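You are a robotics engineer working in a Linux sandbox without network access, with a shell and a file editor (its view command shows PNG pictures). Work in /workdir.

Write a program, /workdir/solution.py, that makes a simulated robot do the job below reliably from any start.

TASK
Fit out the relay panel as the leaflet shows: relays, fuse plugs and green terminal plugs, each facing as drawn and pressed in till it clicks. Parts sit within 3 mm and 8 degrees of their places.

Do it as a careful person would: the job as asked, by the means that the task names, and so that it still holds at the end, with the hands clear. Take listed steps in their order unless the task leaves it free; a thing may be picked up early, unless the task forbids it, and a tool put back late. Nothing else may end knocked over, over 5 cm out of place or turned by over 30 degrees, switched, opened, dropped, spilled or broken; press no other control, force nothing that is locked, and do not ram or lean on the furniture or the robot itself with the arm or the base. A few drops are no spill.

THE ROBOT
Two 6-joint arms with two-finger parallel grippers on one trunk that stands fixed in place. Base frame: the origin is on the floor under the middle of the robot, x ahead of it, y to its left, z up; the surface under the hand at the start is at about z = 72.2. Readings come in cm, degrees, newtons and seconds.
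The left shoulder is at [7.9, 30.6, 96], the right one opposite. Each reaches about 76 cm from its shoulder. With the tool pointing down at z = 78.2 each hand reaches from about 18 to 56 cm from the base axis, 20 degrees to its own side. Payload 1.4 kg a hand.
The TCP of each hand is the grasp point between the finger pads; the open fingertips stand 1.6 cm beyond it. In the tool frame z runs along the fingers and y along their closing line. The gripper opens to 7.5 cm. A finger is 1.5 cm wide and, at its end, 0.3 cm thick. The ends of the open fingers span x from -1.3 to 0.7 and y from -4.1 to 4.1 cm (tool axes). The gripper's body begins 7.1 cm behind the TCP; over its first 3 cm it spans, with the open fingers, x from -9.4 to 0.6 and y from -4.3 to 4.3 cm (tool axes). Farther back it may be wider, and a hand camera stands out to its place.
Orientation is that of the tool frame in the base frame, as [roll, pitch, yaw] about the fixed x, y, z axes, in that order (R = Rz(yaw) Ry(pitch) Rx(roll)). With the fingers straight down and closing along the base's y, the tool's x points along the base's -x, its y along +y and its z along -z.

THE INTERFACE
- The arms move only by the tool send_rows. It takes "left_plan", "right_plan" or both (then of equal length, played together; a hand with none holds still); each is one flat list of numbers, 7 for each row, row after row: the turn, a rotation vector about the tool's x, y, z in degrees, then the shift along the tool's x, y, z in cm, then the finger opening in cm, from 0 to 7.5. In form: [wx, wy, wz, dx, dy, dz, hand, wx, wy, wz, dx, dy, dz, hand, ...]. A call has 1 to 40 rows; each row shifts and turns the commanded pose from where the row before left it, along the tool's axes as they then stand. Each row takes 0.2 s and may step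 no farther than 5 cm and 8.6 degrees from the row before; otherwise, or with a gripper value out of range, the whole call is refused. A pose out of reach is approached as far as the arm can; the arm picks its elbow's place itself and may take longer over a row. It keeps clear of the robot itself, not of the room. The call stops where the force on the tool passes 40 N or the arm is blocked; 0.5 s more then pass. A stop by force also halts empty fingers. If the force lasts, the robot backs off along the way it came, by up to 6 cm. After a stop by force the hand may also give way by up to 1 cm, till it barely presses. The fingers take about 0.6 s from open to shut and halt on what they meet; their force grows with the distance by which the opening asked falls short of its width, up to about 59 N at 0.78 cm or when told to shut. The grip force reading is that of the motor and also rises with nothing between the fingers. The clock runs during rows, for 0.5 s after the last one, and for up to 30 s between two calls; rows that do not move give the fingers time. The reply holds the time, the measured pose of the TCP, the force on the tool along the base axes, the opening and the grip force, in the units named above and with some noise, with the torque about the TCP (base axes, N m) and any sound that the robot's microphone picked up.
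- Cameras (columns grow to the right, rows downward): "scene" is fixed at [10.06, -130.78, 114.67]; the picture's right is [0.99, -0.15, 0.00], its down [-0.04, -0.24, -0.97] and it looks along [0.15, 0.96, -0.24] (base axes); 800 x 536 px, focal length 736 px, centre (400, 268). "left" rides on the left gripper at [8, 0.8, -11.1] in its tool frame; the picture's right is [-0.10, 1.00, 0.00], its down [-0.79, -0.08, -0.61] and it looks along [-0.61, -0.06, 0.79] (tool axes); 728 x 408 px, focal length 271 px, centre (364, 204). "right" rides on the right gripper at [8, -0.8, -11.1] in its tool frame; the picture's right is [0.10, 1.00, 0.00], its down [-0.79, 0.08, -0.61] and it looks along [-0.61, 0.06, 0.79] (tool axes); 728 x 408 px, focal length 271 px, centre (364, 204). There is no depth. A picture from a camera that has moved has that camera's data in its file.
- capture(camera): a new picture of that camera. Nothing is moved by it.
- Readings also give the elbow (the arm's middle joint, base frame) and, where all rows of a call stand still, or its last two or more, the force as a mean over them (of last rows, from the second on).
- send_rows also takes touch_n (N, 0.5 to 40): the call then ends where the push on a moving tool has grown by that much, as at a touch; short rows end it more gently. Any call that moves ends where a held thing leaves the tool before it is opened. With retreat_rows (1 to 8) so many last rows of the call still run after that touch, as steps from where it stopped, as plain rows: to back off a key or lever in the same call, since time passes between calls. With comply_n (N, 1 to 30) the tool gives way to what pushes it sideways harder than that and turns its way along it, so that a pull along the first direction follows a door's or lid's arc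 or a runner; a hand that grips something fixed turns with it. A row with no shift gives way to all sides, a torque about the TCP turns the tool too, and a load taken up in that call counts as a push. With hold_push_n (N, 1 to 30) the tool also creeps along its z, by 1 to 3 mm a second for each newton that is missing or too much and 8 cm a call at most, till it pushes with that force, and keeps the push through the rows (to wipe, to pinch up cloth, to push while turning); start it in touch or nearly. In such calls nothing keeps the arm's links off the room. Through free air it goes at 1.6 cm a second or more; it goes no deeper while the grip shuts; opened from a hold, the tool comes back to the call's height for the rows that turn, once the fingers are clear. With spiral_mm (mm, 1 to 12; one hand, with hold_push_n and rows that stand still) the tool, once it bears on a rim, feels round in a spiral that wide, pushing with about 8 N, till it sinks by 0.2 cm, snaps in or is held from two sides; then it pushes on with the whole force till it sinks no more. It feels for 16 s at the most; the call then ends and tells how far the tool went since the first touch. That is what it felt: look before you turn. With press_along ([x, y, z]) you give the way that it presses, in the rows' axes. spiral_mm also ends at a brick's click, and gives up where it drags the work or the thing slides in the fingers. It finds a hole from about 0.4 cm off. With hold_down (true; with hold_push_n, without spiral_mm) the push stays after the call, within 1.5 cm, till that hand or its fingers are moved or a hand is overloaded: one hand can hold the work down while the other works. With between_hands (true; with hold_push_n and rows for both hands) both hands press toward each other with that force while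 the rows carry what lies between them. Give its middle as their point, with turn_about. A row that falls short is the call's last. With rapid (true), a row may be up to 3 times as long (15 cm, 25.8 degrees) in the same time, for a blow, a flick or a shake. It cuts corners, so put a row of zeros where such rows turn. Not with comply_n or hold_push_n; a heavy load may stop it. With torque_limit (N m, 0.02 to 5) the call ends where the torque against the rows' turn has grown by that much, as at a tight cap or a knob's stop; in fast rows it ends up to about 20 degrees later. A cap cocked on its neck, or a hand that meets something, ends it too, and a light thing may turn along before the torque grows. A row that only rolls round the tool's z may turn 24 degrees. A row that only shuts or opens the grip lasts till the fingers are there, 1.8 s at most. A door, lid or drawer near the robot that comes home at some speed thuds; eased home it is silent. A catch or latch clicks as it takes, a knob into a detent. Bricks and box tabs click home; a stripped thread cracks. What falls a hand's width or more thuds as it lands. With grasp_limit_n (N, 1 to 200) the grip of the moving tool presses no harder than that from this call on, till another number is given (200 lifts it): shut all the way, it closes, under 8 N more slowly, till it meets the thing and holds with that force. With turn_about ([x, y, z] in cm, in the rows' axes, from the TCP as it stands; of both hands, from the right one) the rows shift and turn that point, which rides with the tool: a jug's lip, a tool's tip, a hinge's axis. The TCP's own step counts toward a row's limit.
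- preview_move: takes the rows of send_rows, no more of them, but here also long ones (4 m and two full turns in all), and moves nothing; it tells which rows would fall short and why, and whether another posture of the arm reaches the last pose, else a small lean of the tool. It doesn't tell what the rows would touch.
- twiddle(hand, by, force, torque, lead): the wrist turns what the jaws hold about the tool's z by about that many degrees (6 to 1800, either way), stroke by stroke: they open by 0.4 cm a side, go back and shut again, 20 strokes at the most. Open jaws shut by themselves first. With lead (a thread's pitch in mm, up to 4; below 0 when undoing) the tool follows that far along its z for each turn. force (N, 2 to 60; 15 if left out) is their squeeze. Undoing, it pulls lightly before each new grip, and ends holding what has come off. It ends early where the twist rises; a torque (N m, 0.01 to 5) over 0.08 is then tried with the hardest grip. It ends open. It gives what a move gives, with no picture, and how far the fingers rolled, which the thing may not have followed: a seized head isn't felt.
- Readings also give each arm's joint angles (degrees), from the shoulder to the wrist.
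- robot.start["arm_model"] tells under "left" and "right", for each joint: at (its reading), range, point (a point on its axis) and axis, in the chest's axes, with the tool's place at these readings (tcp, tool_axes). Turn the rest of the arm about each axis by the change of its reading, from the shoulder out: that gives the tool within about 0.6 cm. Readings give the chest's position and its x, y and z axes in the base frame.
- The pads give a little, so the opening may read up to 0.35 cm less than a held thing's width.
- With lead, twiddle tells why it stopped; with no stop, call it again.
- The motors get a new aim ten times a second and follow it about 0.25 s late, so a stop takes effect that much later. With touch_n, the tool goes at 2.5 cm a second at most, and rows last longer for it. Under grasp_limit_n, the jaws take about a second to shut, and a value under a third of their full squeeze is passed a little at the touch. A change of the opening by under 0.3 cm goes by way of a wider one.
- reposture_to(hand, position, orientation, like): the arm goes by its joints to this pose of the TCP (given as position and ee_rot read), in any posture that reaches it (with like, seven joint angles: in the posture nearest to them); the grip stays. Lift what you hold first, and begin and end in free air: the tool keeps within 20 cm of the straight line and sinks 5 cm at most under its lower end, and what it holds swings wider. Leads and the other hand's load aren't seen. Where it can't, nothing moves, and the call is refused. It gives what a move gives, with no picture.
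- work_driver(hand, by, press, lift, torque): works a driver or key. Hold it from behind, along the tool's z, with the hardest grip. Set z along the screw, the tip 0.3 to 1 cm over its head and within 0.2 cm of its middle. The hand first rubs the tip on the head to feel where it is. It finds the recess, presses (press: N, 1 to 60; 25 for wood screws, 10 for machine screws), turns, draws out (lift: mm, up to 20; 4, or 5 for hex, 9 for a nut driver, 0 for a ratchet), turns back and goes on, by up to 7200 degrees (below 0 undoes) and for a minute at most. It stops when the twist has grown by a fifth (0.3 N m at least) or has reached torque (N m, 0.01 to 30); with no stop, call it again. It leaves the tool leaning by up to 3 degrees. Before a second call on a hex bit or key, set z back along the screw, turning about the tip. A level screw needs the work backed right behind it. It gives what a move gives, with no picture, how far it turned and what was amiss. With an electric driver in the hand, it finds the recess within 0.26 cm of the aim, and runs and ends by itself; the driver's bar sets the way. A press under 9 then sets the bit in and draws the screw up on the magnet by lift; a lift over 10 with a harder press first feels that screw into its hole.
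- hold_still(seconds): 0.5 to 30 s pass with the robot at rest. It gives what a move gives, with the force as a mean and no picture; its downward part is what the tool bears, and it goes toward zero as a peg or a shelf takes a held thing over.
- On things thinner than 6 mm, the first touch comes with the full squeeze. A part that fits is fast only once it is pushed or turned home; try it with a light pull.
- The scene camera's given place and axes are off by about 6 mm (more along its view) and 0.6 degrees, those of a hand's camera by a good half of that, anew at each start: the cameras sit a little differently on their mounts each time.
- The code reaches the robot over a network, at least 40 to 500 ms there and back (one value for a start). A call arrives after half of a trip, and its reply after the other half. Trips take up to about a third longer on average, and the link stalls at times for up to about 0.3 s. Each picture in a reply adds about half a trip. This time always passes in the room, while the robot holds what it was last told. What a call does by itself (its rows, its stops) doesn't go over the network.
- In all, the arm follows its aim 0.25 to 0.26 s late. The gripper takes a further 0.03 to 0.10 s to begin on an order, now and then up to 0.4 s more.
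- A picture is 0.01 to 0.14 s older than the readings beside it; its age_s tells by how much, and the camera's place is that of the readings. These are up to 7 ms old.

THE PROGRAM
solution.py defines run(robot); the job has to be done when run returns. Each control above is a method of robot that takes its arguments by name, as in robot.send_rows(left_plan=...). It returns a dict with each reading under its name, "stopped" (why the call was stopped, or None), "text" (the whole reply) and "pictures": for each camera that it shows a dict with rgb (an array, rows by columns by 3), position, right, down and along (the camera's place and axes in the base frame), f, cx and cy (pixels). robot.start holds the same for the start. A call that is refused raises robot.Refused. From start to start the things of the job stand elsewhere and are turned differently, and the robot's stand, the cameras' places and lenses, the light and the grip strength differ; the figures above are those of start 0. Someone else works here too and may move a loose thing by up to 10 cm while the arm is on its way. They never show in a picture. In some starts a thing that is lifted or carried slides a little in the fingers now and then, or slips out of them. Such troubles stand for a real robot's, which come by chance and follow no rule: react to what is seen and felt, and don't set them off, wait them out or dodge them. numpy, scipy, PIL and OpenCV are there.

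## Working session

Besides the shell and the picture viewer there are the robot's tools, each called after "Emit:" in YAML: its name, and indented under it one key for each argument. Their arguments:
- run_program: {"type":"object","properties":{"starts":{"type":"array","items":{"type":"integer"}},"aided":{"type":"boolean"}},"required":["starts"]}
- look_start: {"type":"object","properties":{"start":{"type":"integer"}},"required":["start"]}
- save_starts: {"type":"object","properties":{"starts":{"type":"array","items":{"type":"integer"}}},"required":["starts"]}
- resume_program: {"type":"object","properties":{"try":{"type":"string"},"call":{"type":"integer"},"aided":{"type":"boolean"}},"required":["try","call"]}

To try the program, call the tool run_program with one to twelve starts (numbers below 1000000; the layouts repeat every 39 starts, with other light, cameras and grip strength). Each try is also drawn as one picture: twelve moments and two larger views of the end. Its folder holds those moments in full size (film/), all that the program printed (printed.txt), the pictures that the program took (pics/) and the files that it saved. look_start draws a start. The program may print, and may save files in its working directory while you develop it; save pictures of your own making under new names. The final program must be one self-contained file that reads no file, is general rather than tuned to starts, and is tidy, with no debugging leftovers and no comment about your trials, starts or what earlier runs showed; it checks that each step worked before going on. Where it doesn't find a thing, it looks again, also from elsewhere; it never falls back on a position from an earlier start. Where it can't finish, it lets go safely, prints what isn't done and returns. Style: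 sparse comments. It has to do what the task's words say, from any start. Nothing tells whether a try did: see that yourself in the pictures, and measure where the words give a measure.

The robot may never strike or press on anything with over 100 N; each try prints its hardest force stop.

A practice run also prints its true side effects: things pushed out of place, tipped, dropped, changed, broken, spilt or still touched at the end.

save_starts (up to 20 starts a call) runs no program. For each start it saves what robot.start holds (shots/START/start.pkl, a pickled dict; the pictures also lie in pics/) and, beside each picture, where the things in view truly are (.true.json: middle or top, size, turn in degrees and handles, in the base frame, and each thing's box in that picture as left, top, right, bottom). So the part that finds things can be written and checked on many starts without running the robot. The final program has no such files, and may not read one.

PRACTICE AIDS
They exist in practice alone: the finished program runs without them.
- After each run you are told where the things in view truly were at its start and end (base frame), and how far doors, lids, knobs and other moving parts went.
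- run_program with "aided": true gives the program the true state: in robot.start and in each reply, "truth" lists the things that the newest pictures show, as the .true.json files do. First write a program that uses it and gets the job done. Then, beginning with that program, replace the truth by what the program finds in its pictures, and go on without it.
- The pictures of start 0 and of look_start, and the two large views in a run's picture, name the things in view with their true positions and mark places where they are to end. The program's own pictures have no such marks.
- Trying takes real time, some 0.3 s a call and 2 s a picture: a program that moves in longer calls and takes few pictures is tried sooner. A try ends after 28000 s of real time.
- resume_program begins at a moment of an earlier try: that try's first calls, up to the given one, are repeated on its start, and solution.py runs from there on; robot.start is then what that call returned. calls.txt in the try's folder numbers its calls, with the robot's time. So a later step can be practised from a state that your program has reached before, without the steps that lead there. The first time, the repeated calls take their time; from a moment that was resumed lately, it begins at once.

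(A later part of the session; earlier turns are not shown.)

```bash
cd /workdir && cat src/d_parts.py src/e_calib.py
```

```text
# ---------------------------------------------------------------- seeing the parts

# Turns that leave a part upright, on its front, on either side, on its back and on its head.
RESTS = np.array([np.eye(3), turn(X, 90), turn(Y, 90), turn(Y, -90), turn(X, -90), turn(X, 180)])


class Guess:
    def __init__(self, kind, T, cost=0.0):
        self.kind, self.T, self.cost = kind, T, cost

    @property
    def centre(self):
        return apply(self.T, self.kind.centre)

    def same_as(self, other):
        return self.kind is other.kind and length(self.centre - other.centre) < 1.2 and min(
            angle_between(self.T @ flip, other.T) for flip in symmetries(self.kind)) < 25


def cost_of(guess):
    return guess.cost


def symmetries(kind):
    return pose(turn(Z, [0, 180] if kind is FUSE else [0]))


def resting(kind, R, place):
    """Poses with these turns that stand on the table, the body's middle over a place."""
    origin = np.asarray(place, float) - R @ kind.centre
    origin[..., 2] = TABLE - (R[..., 2, :] @ kind.corners.reshape(-1, 3).T).min(-1)
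    return pose(R, origin)


def spot_parts(picture, colour):
    """Rough places of blobs that could be a part of this colour."""
    relay = KINDS[colour][0] is RELAY
    mask = ((picture.share(colour) > 0.5) & (picture.clear > 0)).astype(np.uint8)
    mask = cv2.morphologyEx(cv2.morphologyEx(mask, cv2.MORPH_OPEN, np.ones((3, 3))), cv2.MORPH_CLOSE, np.ones((3, 3)))
    count, labels, stats, middles = cv2.connectedComponentsWithStats(mask)
    places = []
    for k in range(1, count):
        left, top, width, height, area = stats[k]
        place = picture.on_level(middles[k] + 0.5, TABLE + (2.6 if relay else 0.8))
        local = apply(inv(picture.camera), place)
        size = area * local[2] ** 3 / length(local) / picture.f ** 2
        if area < 25 or length(local) > 60 or not (2.5 if relay else 1.5) < size < 32:
            continue
        window = np.s_[max(top - 6, 0):top + height + 6, max(left - 6, 0):left + width + 6]
        blob = (labels[window] == k).astype(np.uint8)
        ring = cv2.dilate(blob, np.ones((11, 11))) > cv2.dilate(blob, np.ones((5, 5)))
        if (picture.share("mat")[window] + picture.share("pink")[window])[ring].mean() > 0.3:
            places.append(place)
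    return places


def window_round(picture, place, reach):
    local = apply(inv(picture.camera), place)
    half = int(reach * picture.f * length(local) / max(local[2], 5) ** 2)
    left, top = (picture.pixels(local) - half).astype(int)
    return np.stack(np.meshgrid(left + np.arange(2 * half), top + np.arange(2 * half)), -1) + 0.5


def match_outlines(picture, colour, guesses, place, reach=1.5, facing=False):
    """Slides each guess, level or facing the camera, to where its outline covers the colour best; the best come first."""
    window = window_round(picture, place, 3 + reach)
    share = sample(np.where(picture.clear, picture.share(colour), 0.4), window, 0.4)
    share = np.maximum(share, 0.5 * sample(picture.share("light"), window) * (guesses[0].kind is RELAY))
    scale = min(1.0, 100 / len(window))
    votes = cv2.resize((2 * share - 1).astype(np.float32), None, fx=scale, fy=scale, interpolation=cv2.INTER_AREA)
    found = []
    for guess in guesses:
        kind = guess.kind
        corners = picture.project(apply(guess.T, kind.corners[kind.materials[:-1] == BODY])) * scale
        low = corners.min((0, 1))
        size = np.minimum(corners.max((0, 1)) - low + 2, len(votes)).astype(int)
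        stencil = np.zeros(size[::-1] * 3, np.uint8)
        for outline in corners:
            cv2.fillConvexPoly(stencil, cv2.convexHull(((outline - low) * 3).astype(np.int32)), 1)
        stencil = cv2.resize(stencil.astype(np.float32), tuple(map(int, size)), interpolation=cv2.INTER_AREA)
        _, best, _, corner = cv2.minMaxLoc(cv2.matchTemplate(votes, stencil, cv2.TM_CCORR))
        middle = picture.project(guess.centre) + (corner - low) / scale + window[0, 0] - 0.5
        eye = picture.camera[:3, 3]
        across = picture.camera[:3, 2] if facing else Z
        centre = eye + picture.rays(middle) * ((guess.centre - eye) @ across) / (picture.rays(middle) @ across)
        found.append((-best, Guess(kind, shifted(guess.T, centre - guess.centre), guess.cost)))
    return [guess for _, guess in sorted(found, key=lambda entry: entry[0])]


def plain_edges(kind, picture, camera):
    """Edge points (part's frame), their normals, and on which side of an outline the body lies (0 for other edges)."""
    points, normals, beside, faces = visible_edges(kind, picture, camera)
    body = beside == BODY
    outline = (body[0] == body[1]) & (body[1] != body[2]) & (body[2] == body[3])
    outline &= np.isin(beside[1:3], (BODY, MAT, WHITE, BLACK)).all(0)
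    crease = body.all(0) & (faces[0] == faces[1]) & (faces[1] != faces[2]) & (faces[2] == faces[3])
    blade = np.isin(beside, (METAL, MAT)).all(0) & (beside[0] != beside[3]) & (beside[1] != beside[2])
    keep = outline | crease | (blade & (kind is FUSE))
    return points[keep], normals[keep], (outline * np.where(body[2], 1, -1))[keep]


def part_edges(kind, T, picture, colour, radius):
    """What plain_edges gives, and how far off and how surely each edge point was found."""
    camera = inv(T) @ picture.camera
    points, normals, inward = plain_edges(kind, picture, camera)
    keep = (inward != 0) | (radius <= 2.5)
    points, normals, inward = points[keep], normals[keep], inward[keep]
    if not keep.any():
        return points, normals, inward, np.zeros(0), np.zeros(0)
    uv = picture.project(points, camera)
    if radius > 2.5:
        offset, strength = find_edges(picture.share(colour), uv, normals, radius, 60.0 * inward[:, None])
    else:
        offset, strength = np.where(inward, *[find_edges(picture.feature(), uv, normals, r) for r in (radius, 3)])
    return points, normals, inward, offset, strength / (1 + (offset * np.where(inward, 2.5 / radius, 0.4)) ** 2)


def edge_strength(picture, uv, normals):
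    a, b = sample(picture.feature(), uv + 1.2 * normals), sample(picture.feature(), uv - 1.2 * normals)
    return np.tanh(length(a - b) / (10 + 0.08 * (a[..., 0] + b[..., 0])))


def agreement(kind, T, picture, colour, shifts=np.zeros((1, 3))):
    """For each shift of a part: how well its edges meet the picture's, and its outline that of its colour."""
    points, normals, inward = plain_edges(kind, picture, inv(T) @ picture.camera)
    uv, share = picture.project(apply(T, points) + shifts[:, None]), picture.share(colour)
    bounded = (sample(share, uv + 2 * normals) - sample(share, uv - 2 * normals)) @ inward
    return edge_strength(picture, uv, normals).sum(1) / (len(points) + 5), bounded / (np.abs(inward).sum() + 5)


def edge_terms(kind, T, picture, colour, radius, play):
    """Normal equations for a part's turn and shift; its outline may look swollen, and displaced by some pixels of play."""
    points, normals, inward, offset, sure = part_edges(kind, T, picture, colour, radius)
    slopes = picture.slopes(apply(inv(picture.camera) @ T, points), normals) @ picture.camera[:3, :3].T
    J = np.c_[np.cross((points - kind.centre) @ T[:3, :3].T, slopes), slopes, offset, inward, normals]
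    H = J.T * (sure * np.where(inward, 1, 0.08)) @ J + np.diag([0] * 7 + [16, play ** -2, play ** -2])
    return H[:6, :7] - H[:6, 7:] @ np.linalg.solve(H[7:, 7:], H[7:, :7])


def refine_part(guess, pictures, colour, prior, radii=(5, 3, 2.5, 2, 1.5), start=None):
    """Fits a part to its edges, placed as in the last picture. The prior is in the axes that the cameras are given in."""
    kind, T = guess.kind, guess.T if start is None else start
    for radius in radii:
        terms = sum(edge_terms(kind, T, p, colour, radius, 0.01 if p is pictures[-1] else 1.5) for p in pictures)
        centre = apply(T, kind.centre)
        change = np.r_[rotvec(T[:3, :3] @ guess.T[:3, :3].T), centre - guess.centre]
        step = np.linalg.solve(prior + terms[:, :6], terms[:, 6] - prior @ change)
        R = rot(step[:3]) @ T[:3, :3]
        T = pose(R, centre + step[3:] - R @ kind.centre)
    return T


def misfit(kind, T, picture, colour, place):
    """The area in cm² around a place where the picture disagrees with a part at this pose."""
    uv = window_round(picture, place, 3.8)
    clear = sample(picture.clear, uv) > 0
    own, light, ground = [sample(picture.share(name), uv) for name in (colour, "light", "mat")]
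    if colour == "red":
        light = np.maximum(light, sample(picture.share("pink"), uv))
    elif colour != "purple":
        ground = ground + sample(picture.share("pink"), uv)
    camera = inv(T) @ picture.camera
    corners = picture.project(grid(*kind.bounds.T), camera)
    near = ((uv > corners.min(0)) & (uv < corners.max(0))).all(-1)
    material, face = np.zeros((2,) + near.shape, np.uint8)
    boxes, _, face[near] = kind.cast(camera[:3, 3], picture.rays(uv[near], camera))
    material[near] = kind.materials[boxes]
    plain = cv2.morphologyEx(material * (face + 16), cv2.MORPH_GRADIENT, np.ones((5, 5))) == 0
    busy = sample(picture.share("busy"), uv)
    costs = {MAT: own, BODY: (1 - own) * (1 - 0.7 * light) + busy * plain, WHITE: 2 * own + ground - light,
             PRINT: ground + 0.3 - 0.6 * busy, BLACK: 0.7 * own + 0.3 * ground, METAL: 1.2 * (own + ground) - 0.4,
             SCREW: 0.9 - 1.4 * busy, HOLE: 0.9 - 1.4 * busy}
    cost = np.select([material == m for m in costs], list(costs.values()))
    return cost[clear].sum() * (apply(inv(picture.camera), place)[2] / picture.f) ** 2


def distinct(guesses, most):
    kept = []
    for guess in guesses:
        if len(kept) < most and not any(guess.same_as(other) for other in kept):
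            kept.append(guess)
    return kept


ON_TABLE = stiffness([0.5, 0.5, 30], np.array([2, 2, 0.12]))
SLID = stiffness([0.7, 1, 0.7], np.array([0.4, 0.05, 0.4]))
SWUNG = stiffness([0.7, 8, 0.7], np.array([0.4, 0.05, 0.4]))
FIRM = stiffness(0.3, np.array([0.05, 0.03, 0.05]))
ADRIFT = stiffness(25, 1.5)
# How unlikely each way of resting is.
RARITY = {RELAY: (0, 1, 1, 1, 1, 2), FUSE: (1, 0.5, 0, None, None, 0.5),
          **dict.fromkeys(PLUGS.values(), (0.3, 0, 0.25, 0.25, 0.15, 0.3))}


def rank_guesses(guesses, pictures, colour, place, prior, radii=(5, 3, 2.5, 2, 1.5)):
    """Fits each guess and adds its misfit to its cost; the best come first."""
    ranked = []
    for guess in guesses:
        T = refine_part(guess, pictures, colour, prior, radii)
        ranked.append(Guess(guess.kind, T, guess.cost + sum(misfit(guess.kind, T, p, colour, place) for p in pictures)))
    return distinct(sorted(ranked, key=cost_of), len(ranked))


def identify(picture, colour, kinds, place, on_strip):
    """Ranks the ways in which a part of this colour may be resting near a place."""
    guesses = []
    for kind in kinds:
        for rest, rarity in enumerate(RARITY[kind]):
            if rarity is not None:
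                poses = resting(kind, turn(Z, np.arange(0, 360, 15)) @ RESTS[rest], place)
                options = [Guess(kind, T, rarity) for T in shifted(poses, Z * on_strip * (1.4 if rest else 0.65))]
                guesses += distinct(match_outlines(picture, colour, options, place), 3 if colour == "green" else 4)
    return rank_guesses(guesses, [picture], colour, place, ON_TABLE)


def snugness(kind, T, picture, colour):
    """How closely a part's edges lie on edges of the picture, from 0 to 1."""
    weight = part_edges(kind, T, picture, colour, 2)[4]
    return np.minimum(1.5 * weight, 1).sum() / (len(weight) + 5)


def fit_in_hand(guess, picture, colour, fresh):
    """Finds a part that may have slid or swung between the pads; all is given in the tool's frame."""
    kind, sight = guess.kind, unit((guess.centre - picture.camera[:3, 3]) * (1, 0, 1))
    shifts = grid(np.linspace(-1.1, 1.1, 37), np.linspace(-1.25, 1.25, 11)) @ (np.cross(Y, sight), sight)

    def best_shift(degrees):
        R = turn(Y, degrees)
        T = pose(R, guess.centre - R @ guess.centre) @ guess.T
        edges, bounded = agreement(kind, T, picture, colour, shifts)
        scores = edges + 0.5 * bounded - 0.05 * length(shifts) - 0.003 * abs(degrees)
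        return Guess(kind, shifted(T, shifts[scores.argmax()]), -scores.max())

    def fit(prior, start, cost):
        T = refine_part(guess, [picture], colour, prior, (2.5, 2, 1.5, 1.5), start.T)
        cost += 0.05 * length(apply(T, kind.centre) - guess.centre) + (angle_between(T, guess.T) / 70) ** 2
        return Guess(kind, T, cost - snugness(kind, T, picture, colour) - 0.5 * agreement(kind, T, picture, colour)[1][0])

    swung = sorted(map(best_shift, np.arange(-30, 31, 5)), key=cost_of)[:3]
    fits = [fit(FIRM, guess, 0.08 * fresh), fit(SLID, guess, 0.06), fit(SLID, best_shift(0), 0.06)]
    return min(fits + [fit(SWUNG, start, 0.14) for start in swung], key=cost_of).T


def finger_agreement(picture, tool, width, shifts):
    """For each shift of the other hand: how well the outline of its nearer finger meets the picture's edges."""
    rim = FINGER_RIM[1:-2]
    corners = np.vstack([rim, rim[4:] * (1, 0, 1), rim[:3] + 0.2 * Y]) + Y * width / 2
    corners = corners * (1, np.sign(apply(inv(tool), picture.camera[:3, 3])[1]), 1)
    hull = corners[cv2.convexHull(picture.project(apply(tool, corners)).astype(np.float32), returnPoints=False)[:, 0]]
    scores = []
    for a, b in zip(hull, np.roll(hull, -1, 0)):
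        if max(a[2], b[2]) > -2:
            line = apply(tool, a + unit(b - a) * np.arange(0.05, length(b - a), 0.1)[:, None])
            normal = normals_of(np.diff(picture.project(apply(tool, [a, b])), axis=0))
            uv = picture.project(line + shifts[:, None])
            tint = length(sample(picture.feature(), uv - 2.5 * normal)[..., 1:])
            scores.append(edge_strength(picture, uv, normal) * ramp((9 - tint) / 8) * sample(picture.clear, uv))
    return np.hstack(scores).mean(1)
# ---------------------------------------------------------------- what the readings really mean

class ArmModel:
    """Turns motor readings into the true tool pose and back."""

    # Per joint: offset, sag under load, slack taken up by load, slack taken up by motion; then shoulder and flange.
    SPREAD = np.r_[np.radians([2.5] * 6 + [0.01, 0.2, 0.3, 0.5, 0.5, 0.01] + [0.01, 0.01, 0.01, 0.15, 0.15, 0.01]
                              + [0.25, 0.05, 0.05, 0.1, 0.2, 0.2]), [0.5] * 3, np.radians([0.3] * 3), [0.08] * 3]

    def __init__(self, shoulder):
        self.shoulder = np.asarray(shoulder, float)
        self.errors = np.zeros(len(self.SPREAD))

    @staticmethod
    def causes(q, slack):
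        load = gravity_torque(q)
        return np.stack([np.ones_like(q), load, np.tanh(load / 0.1), slack * np.ones_like(q)], -2)

    def joint_error(self, q, slack):
        return (self.causes(q, slack) * self.errors[:24].reshape(4, 6)).sum(-2)

    def tool(self, q, slack=0):
        T = nudged(forward(q + self.joint_error(q, slack)), self.errors[27:])
        return shifted(T, self.shoulder + self.errors[24:27])

    def link_angles(self, T):
        return inverse(shifted(T, -self.shoulder - self.errors[24:27]) @ inv(nudged(np.eye(4), self.errors[27:])))

    def rough_joints(self, T):
        return self.link_angles(T) - self.joint_error(np.radians([0, 45, -10, 50, 0, 0]), 0)

    def joints(self, T, slack=0):
        return self.link_angles(T) - self.joint_error(np.nan_to_num(self.rough_joints(T)), slack)

    def sensitivity(self, q, slack, mount):
        """Twist of the camera for each error, and the covariance of what no error explains."""
        links = q + self.joint_error(q, slack)
        camera = nudged(forward(links), self.errors[27:]) @ mount
        J = jacobian(links, camera)
        by_joint = (J[..., None, :] * self.causes(q, slack)[..., None, :, :]).reshape(q.shape[:-1] + (6, 24))
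        rest = np.zeros(q.shape[:-1] + (6, 9))
        rest[..., 3:, :3] = np.swapaxes(camera[..., :3, :3], -1, -2)
        rest[..., :3, 3:6] = rest[..., 3:, 6:] = mount[:3, :3].T
        rest[..., 3:, 3:6] = (np.cross(np.eye(3), mount[:3, 3]) @ mount[:3, :3]).T
        wobble = J * np.radians([0.1, 0.06, 0.06, 0.12, 0.15, 0.15])
        noise = wobble @ np.swapaxes(wobble, -1, -2) + np.linalg.inv(stiffness(0.1, 0.04))
        return np.concatenate([by_joint, rest], -1), noise


class Calibration:
    """The errors of both arms and the places where the panel has stood, from all views of the panel."""

    def __init__(self, models):
        self.models, self.views = models, [[] for _ in models]
        self.places, self.covariance = np.zeros((0, 3)), None
        for model in models:
            model.errors[:] = 0

    @property
    def panel(self):
        return flat_pose(self.places[-1])

    def linearise(self, model, q, slack, mount, stand=-1):
        camera, panel = model.tool(q, slack) @ mount, flat_pose(self.places[stand])
        by_arm, noise = model.sensitivity(q, slack, mount)
        R, swing = camera[..., :3, :3], np.cross(Z, (camera - panel)[..., :3, 3])
        by_place = np.zeros(q.shape[:-1] + (6, 3))
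        by_place[..., 3:, 0], by_place[..., 3:, 1] = -R[..., 0, :], -R[..., 1, :]
        by_place[..., 2] = -np.radians(np.concatenate([R[..., 2, :], (swing[..., None, :] @ R)[..., 0, :]], -1))
        blocks = [by_arm * (other is model) for other in self.models]
        blocks += [by_place * chosen[stand, None, None] for chosen in np.eye(len(self.places))]
        return inv(panel) @ camera, np.concatenate(blocks, -1), noise

    def expect(self, model, q, slack, mount):
        """The camera in the panel's frame, and the covariance of that guess."""
        camera, J, noise = self.linearise(model, q, slack, mount)
        return camera, J @ self.covariance @ J.T + noise

    def add(self, model, q, slack, mount, camera, information, moved):
        if moved or not len(self.places):
            T = model.tool(q, slack) @ mount @ inv(camera)
            self.places = np.vstack([self.places, np.r_[T[:2, 3], np.degrees(np.arctan2(T[1, 0], T[0, 0]))]])
        spread = np.linalg.inv(information + stiffness(20, 20))
        self.views[self.models.index(model)].append([q, slack, mount, camera, spread, len(self.places) - 1])
        for _ in range(5 if min(map(len, self.views)) < 6 else 2):
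            self.improve()

    def misses(self):
        """For each arm's views: how the camera depends on the unknowns, its miss, and the weight of that."""
        for model, views in zip(self.models, self.views):
            if views:
                q, slack, mounts, seen, spread, stands = map(np.array, zip(*views))
                camera, J, noise = self.linearise(model, q, slack, mounts[-1], stands)
                yield J, twist_between(camera, seen), np.linalg.inv(noise + spread)

    def discord(self):
        return max(np.einsum("ni,nij,nj->n", miss, W, miss).max() for _, miss, W in self.misses())

    def improve(self):
        H = np.diag(np.r_[np.tile(ArmModel.SPREAD, 2), np.full(self.places.size, 1000.0)] ** -2)
        g = -H @ np.r_[self.models[0].errors, self.models[1].errors, np.zeros(self.places.size)]
        for J, miss, W in self.misses():
            if len(J) > 3:
                W = W / np.sqrt(1 + np.einsum("ni,nij,nj->n", miss, W, miss) / 12)[:, None, None]
            weighted = (W @ J).reshape(-1, len(g))
            H += J.reshape(-1, len(g)).T @ weighted
            g += miss.ravel() @ weighted
        self.covariance = np.linalg.inv(H)
        *by_arm, by_place = np.split(self.covariance @ g, len(ArmModel.SPREAD) * np.array([1, 2]))
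        for model, step in zip(self.models, by_arm):
            model.errors += step
        self.places += by_place.reshape(-1, 3)
```

```bash
cd /workdir && cat src/f_arm.py src/g_space.py src/h_world.py
```

```text
# ---------------------------------------------------------------- driving an arm

class Trouble(Exception):
    """A step did not work; the caller looks again and tries anew."""


SPRINGS = np.array([80, 80, 80, 10, 10, 10])  # N m per radian that a joint is off its command
RUN_UP = np.radians([0.7, 1, 1.3, 1.5, 1.3, 1.3])


def friction(q):
    """How far each joint trails its command."""
    load = np.abs(gravity_torque(q))
    return np.radians([0.22, 0.2, 0.2, 0.6, 0.63, 0.6] + load * [0, 0.12, 0.1, 0.15, 0.15, 0])


def beyond_scatter(miss):
    """The share of a miss that is likely to come again."""
    return miss * (0.45 + 0.55 * min(length(miss) / 0.8, 1))


class Arm:
    def __init__(self, robot, name):
        self.robot, self.name, self.side = robot, name, SIDES[name]
        self.model = ArmModel(np.round(robot.start["chest position"], 1) + (6, 30 * self.side, 0))
        self.mount = nominal_mount(self.side)
        self.q, self.slack = np.zeros(6), np.zeros(6)
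        self.read(robot.start)
        self.aim, self.grip = self.q.copy(), min(self.opening, 7.5)
        self.rest = pose(turn(Z, 15 * self.side) @ DOWN, (27, 41 * self.side, TABLE + 25))
        self.held, self.heard, self.pair = None, "", [self]

    @property
    def clicked(self):
        return "snap" in self.heard or "click" in self.heard

    @property
    def tool(self):
        return self.model.tool(self.q, self.slack)

    def read(self, reply):
        R = Rotation.from_euler("xyz", reply[self.name + "_ee_rot"], degrees=True).as_matrix()
        q = inverse(pose(R, np.array(reply[self.name + "_position"]) - self.model.shoulder))
        a = reply[self.name + "_joint angles"]
        coarse = np.radians([-self.side * a[0], a[1], a[3] - 90, a[4], self.side * (a[5] - 90), -self.side * a[6]])
        if not np.abs(q - coarse).max() < 0.03:
            q = coarse
        self.slack = np.clip(self.slack + np.degrees(q - self.q) / 0.25, -1, 1)
        self.q, self.opening = q, reply[self.name + "_width"]
        self.force = np.array(reply.get(self.name + "_mean force", reply[self.name + "_force"]))

    def rows(self, aims):
        """Plan rows that lead the command through these joint angles."""
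        rows = []
        for a, b in zip([self.aim, *aims], aims):
            for count in range(1, 200):
                T = forward(np.linspace(a, b, count + 1))
                steps = twist_between(T[:-1], T[1:])
                if length(steps[:, 3:]).max() < 4.5 and length(steps[:, :3]).max() < 0.145:
                    break
            rows += [[*np.degrees(step[:3]), *step[3:], self.grip] for step in steps]
        return np.array(rows)

    def take(self, reply):
        self.heard += str(reply.get("heard", ""))
        for arm in self.pair:
            arm.read(reply)

    def send(self, aims, still=0):
        """Plays the command through these joint angles."""
        if not np.isfinite(aims).all():
            raise Trouble("out of reach")
        rows = self.rows([*aims, *[aims[-1]] * still])
        self.aim = np.array(aims[-1])
        for k in range(0, len(rows), 40):
            reply = self.robot.send_rows(**{self.name + "_plan": rows[k:k + 40].ravel().tolist()})
            self.take(reply)
            problem = reply["stopped"] or "out of reach" in reply["text"] and "out of reach"
            if problem:
                say('STOP', {k: v for k, v in reply.items() if not k.startswith(('left_', 'right_', 'chest', 'text', 'pic'))})
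                self.repose(self.q)
            for arm in self.pair:
                if arm.held and arm.opening < 0.45:
                    arm.held, problem = None, "the part slipped out"
            if problem:
                raise Trouble(problem)

    def follow(self, path, still=1):
        """Leads the joints through these angles, commanding as far ahead as their friction needs."""
        aims, last, lag = [], self.q, self.aim - self.q
        for q in path:
            moving = np.abs(q - last) > 1e-4
            lag = np.where(moving, np.sign(q - last) * friction(q), lag)
            aims.append(np.clip(q + lag, LOWER - 0.02, UPPER + 0.02))
            last = q
        self.send(aims, still)

    def line(self, T, step=1.0):
        """Joint angles along the straight way to a tool pose."""
        start = self.tool
        twist = twist_between(start, T)
        count = int(max(length(twist[3:]) / step, length(twist[:3]) / 0.08)) + 1
        poses = nudged(start, np.linspace(0, twist, count + 1))
        path = self.model.joints(poses, self.slack)
        if leeway(path[1:]).min() < -1:
            raise Trouble("out of reach")
        slack = np.clip(self.slack + np.degrees(path - path[0]) / 0.12, -1, 1)
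        return self.model.joints(poses, slack)[1:]

    def lean(self, force, point):
        """How far the joints must be commanded ahead for a point on the tool to push with this force."""
        links = self.q + self.model.joint_error(self.q, self.slack)
        T = forward(links) @ pose(p=point)
        return force @ T[:3, :3] @ jacobian(links, T)[3:] / (100 * SPRINGS)

    def set_grip(self, width, rows=2):
        self.grip = float(np.clip(width, 0, 7.5))
        self.send([self.aim] * rows)

    def repose(self, q):
        """An absolute move, after which the command is known exactly."""
        T = shifted(forward(q), self.model.shoulder)
        angles = Rotation.from_matrix(T[:3, :3]).as_euler("xyz", degrees=True)
        try:
            self.take(self.robot.reposture_to(hand=self.name, position=T[:3, 3].tolist(), orientation=angles.tolist()))
            self.aim = q if np.abs(q - self.q).max() < 0.1 else self.q
        except self.robot.Refused:
            self.aim = self.q

    def go(self, T, step=1.0):
        self.follow(self.line(T, step))

    def approach(self, T, point, back, onward=()):
        """Draws a point on the tool back and comes at a pose, every joint moving enough not to stick."""
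        q = self.model.joints(T)
        straight = self.model.joints(shifted(T, back)) - q
        if min(leeway(q), leeway(q + straight)) < 0:
            raise Trouble("out of reach")
        offsets = straight + np.random.default_rng(0).normal(size=(6000, 6)) * RUN_UP
        offsets = np.sign(offsets) * np.maximum(np.abs(offsets), RUN_UP)
        twists = (offsets - straight) @ jacobian(q, forward(q) @ pose(p=point)).T
        offset = offsets[length(twists * (5, 5, 5, 1, 2, 0.5)).argmin()]
        q, lag = self.model.joints(T, -np.sign(offset)), np.sign(offset) * friction(q)
        aims = [q + offset + lag] + [q - lag + step for step in (offset, offset / 2, 0, *onward)]
        self.send(np.clip(aims, LOWER - 0.02, UPPER + 0.02), 1)

    def settle(self, T, point, back, tolerance, trim=np.zeros(3)):
        """Approaches a pose till a point on the tool is within tolerance (tool axes); gives the aim's correction."""
        for k in range(6):
            miss = apply(self.tool, point) - apply(T, point)
            if length(miss @ T[:3, :3] / tolerance) < 1 + 0.15 * k:
                break
            trim = trim - beyond_scatter(miss)
            self.approach(shifted(T, trim), point, back)
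        return trim
# ---------------------------------------------------------------- keeping clear

class Obstacles:
    """Boxes, each given as (pose, [low corner, high corner])."""

    def __init__(self, items):
        self.poses = np.array([T @ pose(p=np.mean(bounds, 0)) for T, bounds in items])
        self.halves = np.array([np.ptp(bounds, axis=0) / 2 for _, bounds in items])

    def distances(self, points, which=slice(None)):
        excess = np.abs(apply(inv(self.poses[which]), points)) - self.halves[which, None]
        return length(np.maximum(excess, 0)) + np.minimum(excess.max(-1), 0)

    def gap(self, balls, enough=4.0):
        middle = balls[:, :3].mean(0)
        reach = (length(balls[:, :3] - middle) + balls[:, 3]).max() + enough
        near = self.distances(middle[None])[:, 0] < reach
        return (self.distances(balls[:, :3], near) - balls[:, 3]).min(initial=enough)


def balls_at(points, radius):
    return np.c_[points, np.broadcast_to(radius, len(points))]


def moved(T, balls):
    return np.c_[apply(T, balls[:, :3]), balls[:, 3]]


def finger_points():
    points = []
    for z in (1.6, 1.1, 0.6, 0, -0.7, -1.5, -2.4, -3.4, -4.4):
        back, thickness = -0.55 - 0.92 * (1.6 - z), np.interp(-z, (-1.6, 1.3, 5.1), (0.25, 0.75, 2.3))
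        points.append(grid(np.linspace(back, 0.65, int((0.65 - back) / (0.75 - 0.12 * z)) + 2), (0, thickness), (z,)))
    points = np.vstack(points)
    return balls_at(points, 0.05 * (1.6 - points[:, 2]))


FINGER = finger_points()
WRIST = np.vstack([
    balls_at(grid((-7, -4.4, -1.8), (-3.6, -1.2, 1.2, 3.6), (-8.5,)), 2), balls_at(grid((-4.4,), (0,), (-12, -15)), 3.8),
    balls_at(np.linspace((0, 0, -14), (7, 0, -13), 5), 1.2)])
LINK_BALLS = [(4, (0, 0, 3.5)), (4, (0, 0, 0)), (3, (3, 0, 2)), (3, (0, 0, 0)), (2, (18, 0, 6)), (2, (12, 0, 6)),
              (2, (6, 0, 5)), (2, (0, 0, 0))]


def hand_balls(arm, width):
    finger = FINGER + (0, width / 2, 0, 0)
    rack = balls_at(grid(np.linspace(-8.6, -0.1, 6), np.linspace(-1, 1, 6) * (width / 2 + 1.6), (-6.1,)), 1.2)
    camera = balls_at(apply(arm.mount, [(0, 0, -1.0)]), 2.1)
    return np.vstack([finger, finger * (1, -1, 1, 1), rack, WRIST, camera])


def link_balls(arm, T):
    F = link_frames(np.nan_to_num(arm.model.link_angles(T)))
    return balls_at([apply(F[k], point) + arm.model.shoulder for k, point in LINK_BALLS], 4.3)


def gap_between(a, b):
    return (length(a[:, None, :3] - b[:, :3]) - a[:, None, 3] - b[:, 3]).min()


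def clearance(arm, T, width, obstacles, held=None):
    hand = moved(T, hand_balls(arm, width))
    groups = [hand[:2 * len(FINGER)], hand[2 * len(FINGER):], link_balls(arm, T)]
    if held is not None:
        groups.append(moved(T @ held.T, balls_at(grid(*np.linspace(*held.kind.bounds, 3).T), 0)))
    return min(map(obstacles.gap, groups))


def arm_boxes(arm):
    boxes = [(arm.tool, [(-9.6, -6.2, -11), (1, 6.2, 4 if arm.held else 1.6)]), (arm.tool, [(-8, -3.5, -18), (10.5, 3.5, -9.5)])]
    return boxes + [(pose(p=ball[:3]), [(-3.8,) * 3, (3.8,) * 3]) for ball in link_balls(arm, arm.tool)]


def find_way(arm, goal, obstacles, margin):
    """Joint angles to pass on the way to a tool pose, or None."""
    ends = [arm.tool, goal]
    needs = [min(clearance(arm, T, arm.grip, obstacles, arm.held), margin) - 0.15 for T in ends]
    first, last = arm.q, arm.model.joints(goal)

    def free(a, b):
        poses = arm.model.tool(np.linspace(a, b, int((np.abs(b - a) * (55, 55, 45, 30, 25, 14)).max() / 1.6) + 2))
        for T in poses[np.argsort(np.arange(len(poses)) % 5, kind="stable")]:
            need = min(margin, *[n + 0.25 * max(length(T[:3, 3] - E[:3, 3]) - 2, 0) for n, E in zip(needs, ends)])
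            if clearance(arm, T, arm.grip, obstacles, arm.held) < need:
                return False
        return True

    def raised(T, height):
        for share in (0, 0.3, 0.7, -0.3):
            q = arm.model.joints(shifted(T, height * (Z + share * unit((arm.model.shoulder - T[:3, 3]) * (1, 1, 0)))))
            if leeway(q) > 1:
                return [q]
        return []

    if leeway(last) < 0:
        return None
    random = np.random.default_rng(0)
    for attempt in range(50):
        height = (0, 2.5, 5, 9, 14)[attempt % 5]
        stops = [first, *raised(ends[0], height), *raised(ends[1], height), last] if height else [first, last]
        if attempt >= 5:
            detour = (first + last) / 2 + random.normal((0, -0.3, 0.1, 0, 0, 0), 0.1 + 0.008 * attempt)
            stops.insert(len(stops) // 2, detour.clip(LOWER + 0.1, UPPER - 0.1))
        if all(free(a, b) for a, b in zip(stops, stops[1:])):
            return stops[1:]
    return None
# ---------------------------------------------------------------- the bench and what is on it

class Seat:
    def __init__(self, name, colour, kind, place):
        self.name, self.colour, self.kind, self.T = name, colour, kind, pose(p=place)
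        self.filled = False


def leaflet_steps():
    relays = [Seat(f"K{k + 1}", colour, RELAY, (x, 4, 4))
              for k, (x, colour) in enumerate(zip(SOCKET_X, ("orange", "blue", "blue", "orange", "purple")))]
    fuses = [Seat("F1", "red", FUSE, (-9.2, -4.2, 3.7)), Seat("F2", "yellow", FUSE, (-5.4, -4.2, 3.7))]
    plugs = [Seat(f"X{k + 1}", "green", PLUGS[ways], (x, -4.5, 3.62))
             for k, (x, ways) in enumerate(((-0.6, 3), (3.7, 5), (8.3, 4)))]
    return [relays, fuses, plugs]


class Loose:
    """A loose part: its colour, where it was seen, and how it lies once it has been examined."""

    def __init__(self, colour, place):
        self.colour, self.place = colour, place
        self.weight, self.votes, self.tries, self.guess = 0.0, 0, 0, None

    @property
    def box(self):
        if self.guess:
            return self.guess.T, self.guess.kind.bounds
        half = np.array([2, 2, 2.4 if KINDS[self.colour][0] is RELAY else 1.6])
        return pose(p=self.place), [-half, half]


SHEET = pose(turn(X, 63.2))
SHEET_SWATCHES = [
    ("light", apply(SHEET, grid(np.linspace(-20, 20, 11), (0.8,), (0,))), 1),
    ("light", apply(SHEET, grid((-20.2, 20.2), (4, 8, 12, 17, 22), (0,))), 1),
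    ("mat", apply(SHEET, grid(np.linspace(-18, 18, 5), (3, 10, 20), (0,))), -1),
    ("mat", grid(np.linspace(-20, 20, 11), (-1.2,), (0,)), 1.5),
    ("mat", apply(SHEET, grid((-22.5, 22.5), (0, 3, 6), (0,))), 0.7)]
CHART_ORIGIN, CHART_STEP = np.array([14.0, -62.0]), 0.4
CHART = grid(np.arange(170), np.arange(310)).reshape(170, 310, 2) * CHART_STEP + CHART_ORIGIN


def chart(pictures, colour, height):
    """The table from above: how much of this colour the pictures show at a height."""
    points = np.dstack([CHART, np.full(CHART.shape[:2], TABLE + height)])
    total, weights = 0, 1e-9
    for picture in pictures:
        uv, rays = picture.project(points), points - picture.camera[:3, 3]
        weight = sample(picture.clear * (1.05 - picture.share("dark")), uv) * (rays[..., 2] / length(rays) ** 2) ** 4
        total, weights = total + weight * sample(picture.share(colour), uv), weights + weight
    return total / weights


class Bench:
    def __init__(self, robot):
        self.robot = robot
        self.arms = [Arm(robot, name) for name in SIDES]
        for arm in self.arms:
            arm.pair = self.arms
        self.calibration = Calibration([arm.model for arm in self.arms])
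        self.steps = leaflet_steps()
        self.seats = sum(self.steps, [])
        self.loose, self.strips, self.sheet, self.bare = [], [], None, None
        self.cleared, self.calibrated = [], False
        self.random = np.random.default_rng(1)

    def other(self, arm):
        return self.arms[arm is self.arms[0]]

    def obstacles(self, arm=None, without=None):
        """All that is in the way, with the other arm if an arm is named."""
        items = [(pose(p=TABLE * Z), [(-200, -200, -20), (200, 200, 0)]),
                 (pose(p=self.arms[0].model.shoulder * (1, 0, 1)), [(-30, -45, -11.5), (9.5, 45, -6)]),
                 (pose(p=TABLE * Z), [(82, -80, 0), (120, 80, 14)])]
        items += self.strips + [part.box for part in self.loose if part is not without]
        if self.sheet is not None:
            items.append((self.sheet @ SHEET, [(-21.5, -0.3, -25), (21.5, 30.2, 0.4)]))
        if len(self.calibration.places):
            panel = self.calibration.panel
            items += [(panel, [b[0] * (1, 1, 0), b[1]]) for b in PANEL.boxes if b[1, 2] - b[0, 2] > 0.05]
            items += [(panel @ seat.T, seat.kind.bounds) for seat in self.seats if seat.filled and seat is not without]
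        return Obstacles(items + (arm_boxes(self.other(arm)) if arm else []))

    def travel(self, arm, goal):
        obstacles = self.obstacles(arm)
        way = find_way(arm, goal, obstacles, 1.8) or find_way(arm, goal, obstacles, 0.6)
        if way is None:
            raise Trouble("no free way")
        before = way[-2] if len(way) > 1 else arm.q
        ease = min(0.5, 0.03 / (np.abs(way[-1] - before).max() + 1e-9))
        arm.follow([*way[:-1], way[-1] + ease * (before - way[-1]), way[-1]])

    def park(self, arm):
        if length(arm.rest[:3, 3] - arm.tool[:3, 3]) > 6:
            self.travel(arm, arm.rest)
            arm.repose(arm.q)

    def snap(self, arm):
        data = self.robot.capture(camera=arm.name)["pictures"][arm.name]
        picture = Picture(data, arm.tool @ arm.mount, arm.mount, arm.opening)
        picture.arm, picture.q, picture.slack, picture.panel = arm, arm.q, arm.slack, None
        other = self.other(arm)
        picture.other = np.vstack([moved(other.tool, hand_balls(other, other.opening)), link_balls(other, other.tool)])
        return picture

    def fitted_boxes(self):
        return [apply(seat.T, seat.kind.corners[0] * 1.1) for seat in self.seats if seat.filled]

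    def without_parts(self, picture, fitted=True):
        """The picture with the other arm and the held and fitted parts masked."""
        picture = picture.copy()
        picture.hide_balls(picture.other)
        for arm in self.arms:
            if arm.held:
                picture.hide(apply(arm.tool @ arm.held.T, grid(*arm.held.kind.bounds.T)))
        for corners in self.fitted_boxes() if fitted else ():
            picture.hide(apply(self.calibration.panel, corners))
        return picture

    def measure_panel(self, picture, search=False):
        """Finds the panel in a picture and learns from it; picture.panel is then the panel as that arm has it."""
        arm, calibration = picture.arm, self.calibration
        state = arm.model, picture.q, picture.slack, arm.mount
        picture.camera = arm.model.tool(picture.q, picture.slack) @ arm.mount
        camera, information, count, share = None, None, 0, 0
        if calibration.views[self.arms.index(arm)]:
            view, (expected, spread) = self.without_parts(picture), calibration.expect(*state)
            for radii in ((7, 5, 3, 2, 2), (16, 12, 9, 6, 4, 3, 2, 2)):
                camera, information, count, share = track_panel(view, expected, expected, np.linalg.inv(spread) / 4, radii)
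                if count < 90 or share > 0.66:
                    break
        if count < 90:
            share = 0
        if share < 0.68 and (search or count >= 220):
            result = search_panel(self.without_parts(picture, fitted=False), self.fitted_boxes())
            if result[2] >= 180 and result[3] > max(share + 0.03, 0.64):
                camera, information, count, share = result
        found = share > (0.6 if count >= 220 else 0.7)
        if found:
            change = twist_between(calibration.panel, picture.camera @ inv(camera)) if self.calibrated else np.zeros(6)
            moved = length(change[3:5]) + 10 * abs(change[2]) > 1.3
            found = count >= 180 or not moved
        note(picture, count=count, share=share, found=found)
        if found:
            if moved: say('PANEL MOVED', change, count, share)
            calibration.add(*state, camera, information, moved)
            picture.camera = arm.model.tool(picture.q, picture.slack) @ arm.mount
            picture.panel = picture.camera @ inv(camera)
        note(picture, camera=picture.camera, panel=picture.panel)
        return found

    def look(self, arm, search=False):
        picture = self.snap(arm)
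        self.measure_panel(picture, search)
        return picture

    def viewpoint(self, arm, target, distance, preference, margin=2.0, lean=12):
        """A free tool pose that shows the target, cheapest by preference(joint angles, lines of sight)."""
        yaw, pitch, roll = self.random.uniform((-180, -45, -lean), (180, 25, lean), (900, 3)).T
        R = turn(Z, yaw) @ DOWN @ turn(X, roll) @ turn(Y, pitch)
        sight = arm.mount[:3, :3] @ unit(np.array([0, -0.36, 1]))
        obstacles = self.obstacles(arm)
        for extra in (0, 3, 7, 12):
            poses = pose(R, target - R @ (arm.mount[:3, 3] + sight * (distance + extra)))
            q = arm.model.rough_joints(poses)
            usable = np.flatnonzero((leeway(q) > 8) & (R[:, 2] @ sight < -0.4))
            for k in usable[np.argsort(preference(q[usable], R[usable] @ sight))][:60]:
                line = np.linspace(apply(poses[k], arm.mount[:3, 3]), target, 12)[:8]
                if clearance(arm, poses[k], arm.grip, obstacles, arm.held) > margin and obstacles.gap(balls_at(line, 1.5)) > 0:
                    return poses[k]
        raise Trouble("nowhere to look from")

    def overview(self, arm):
        pictures, arm.grip = [], 7.5
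        for x, y, z, yaw, pitch in ((25, 36, 25, -10, 0), (26, 10, 25, -20, 0), (40, 16, 26, 10, -12),
                                    (44, 40, 25, 25, -12), (46, 32, 23, -80, -12), (27, 41, 25, 15, 0)):
            T = pose(turn(Z, yaw * arm.side) @ DOWN @ turn(Y, pitch), (x, y * arm.side, TABLE + z))
            arm.follow([arm.model.joints(T).clip(LOWER + 0.05, UPPER - 0.05)], still=2)
            pictures.append(self.snap(arm))
        return pictures

    def calibrate(self, arm, pictures):
        """Views the panel in postures that differ as much as they can."""
        views = self.calibration.views[self.arms.index(arm)]

        def novelty(q, sight):
            seen = np.array([view[0] for view in views] or [arm.q])
            return 2 * np.maximum(sight[:, 2] + 0.75, 0) - length((q[:, None] - seen) * (1, 1, 1, 1, 1.5, 0.6)).min(1)

        for distance in (32, 30, 28, 26, 24, 24, 30, 27):
            if len(views) < 7:
                margin = 2.5 if len(views) > 2 else 3.9
                self.travel(arm, self.viewpoint(arm, apply(self.calibration.panel, 2 * Z), distance, novelty, margin, 25))
                pictures.append(self.look(arm, search=True))
                say('discord', round(self.calibration.discord()))
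                if self.calibration.discord() > 60:
                    raise Trouble("the views of the panel disagree")
        if len(views) < 3:
            raise Trouble("the panel is not seen well enough")
        for picture in pictures:
            if picture.arm is arm and picture.panel is None:
                self.measure_panel(picture)

    def get_bearings(self):
        """Learns how the cameras and arms truly lie; gives the pictures taken."""
        self.calibration, pictures = Calibration([arm.model for arm in self.arms]), []
        for arm in self.arms:
            own = self.overview(arm)
            pictures += own
            arm.mount = fit_mount(own, arm.side)
            for picture in own:
                picture.mask_hand(arm.mount)
            any(self.measure_panel(picture, search=True) for picture in own[1:] + own[:1])
        if not len(self.calibration.places):
            raise Trouble("the panel is not found")
        self.find_sheet(pictures)
        for arm in self.arms:
            try:
                self.calibrate(arm, pictures)
            finally:
                self.park(arm)
        self.calibrated = True
        return pictures

    def survey(self):
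        """Looks over the whole table from both hands."""
        if self.calibrated:
            for arm in self.arms:
                self.park(arm)
            pictures = sum(map(self.overview, self.arms), [])
            if not any([self.measure_panel(picture) for picture in pictures]):
                any(self.measure_panel(picture, search=True) for picture in pictures[::-1])
        else:
            pictures = self.get_bearings()
        self.find_sheet(pictures)
        self.find_strips(pictures)
        self.bare = chart(pictures, "mat", 0) > 0.5
        self.loose = []
        for picture in sorted(pictures, key=lambda picture: picture.camera[2, 2]):
            self.note_parts(picture)

    def find_sheet(self, pictures):
        for picture in pictures:
            picture.camera = picture.arm.model.tool(picture.q, picture.slack) @ picture.arm.mount

        def score(placings):
            return sum(likeness(picture, SHEET_SWATCHES, placings) for picture in pictures)

        placings = flat_pose(grid(np.arange(40, 95, 1.5), np.arange(-30, 31, 4), np.arange(-120, -59, 6)))
        self.sheet, _ = climb(score, placings[score(placings).argmax()], (0, 0, 0.05, 2, 1, 0))

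    def find_strips(self, pictures):
        mask = cv2.morphologyEx((chart(pictures, "pink", 1.4) > 0.4).astype(np.uint8), cv2.MORPH_CLOSE, np.ones((3, 3)))
        self.strips = []
        for outline in cv2.findContours(mask, cv2.RETR_EXTERNAL, cv2.CHAIN_APPROX_NONE)[0]:
            if cv2.contourArea(outline) * CHART_STEP ** 2 > 20:
                (x, y), (a, b), yaw = cv2.minAreaRect(CHART[outline[:, 0, 1], outline[:, 0, 0]].astype(np.float32))
                self.strips.append((flat_pose((x, y, yaw)), [(-a / 2, -b / 2, 0), (a / 2, b / 2, 1.4)]))

    def on_bench(self, place):
        if not (16 < place[0] < 80 and abs(place[1]) < 62):
            return False
        x, y, _ = apply(inv(self.sheet), place)
        u, v, _ = apply(inv(self.calibration.panel), place)
        return (abs(x) > 21 or y < 0) and (abs(u) > 12 or abs(v) > 8)

    def note_parts(self, picture, known=None):
        """Brings the list of loose parts up to date with a picture."""
        picture = self.without_parts(picture)
        if known:
            picture.hide(apply(known.guess.T, known.guess.kind.corners.reshape(-1, 3)))
        for colour in KINDS:
            parts = [part for part in self.loose if part.colour == colour and part is not known]
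            for place in filter(self.on_bench, spot_parts(picture, colour)):
                part = min(parts, key=lambda part: length((part.place - place)[:2]), default=None)
                if part is None or length((part.place - place)[:2]) > 3:
                    part = Loose(colour, place)
                    self.loose.append(part)
                else:
                    parts.remove(part)
                ray = place - picture.camera[:3, 3]
                whole = picture.sees(place + grid((-2, 2), (-2, 2), (0,))).all()
                weight = (ray[2] / length(ray) ** 2) ** 4 * (1 if whole else 0.02)
                part.weight, part.votes = part.weight + weight, min(part.votes + 1, 4)
                if part.guess is None:
                    part.place = part.place + (place - part.place) * weight / part.weight
            for part in parts:
                spots = part.place + grid((-0.6, 0.6), (-0.6, 0.6), (0,))
                if picture.sees(spots).all() and sample(picture.share("mat"), picture.project(spots)).min() > 0.6:
                    part.votes -= 4 if length(part.place - picture.camera[:3, 3]) < 30 else 2
        self.loose = [part for part in self.loose if part.votes > 0]

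    def free_spots(self, without=None):
        """Places on the bare mat with room around them, and how much room."""
        bare = self.bare.copy()
        for place in self.cleared:
            bare |= length(CHART - place[:2]) < 3.5
        room = cv2.distanceTransform(np.pad(bare, 1).astype(np.uint8), cv2.DIST_L2, 3)[1:-1:7, 1:-1:7].ravel() * CHART_STEP
        spots = balls_at(CHART[::7, ::7].reshape(-1, 2), TABLE + 0.5)
        room = np.minimum(room, self.obstacles(without=without).distances(spots)[1:].min(0))
        keep = (room > 3.5) & (spots[:, 0] > 22) & (spots[:, 0] < 58) & (np.abs(spots[:, 1]) < 45)
        return spots[keep], room[keep]
```

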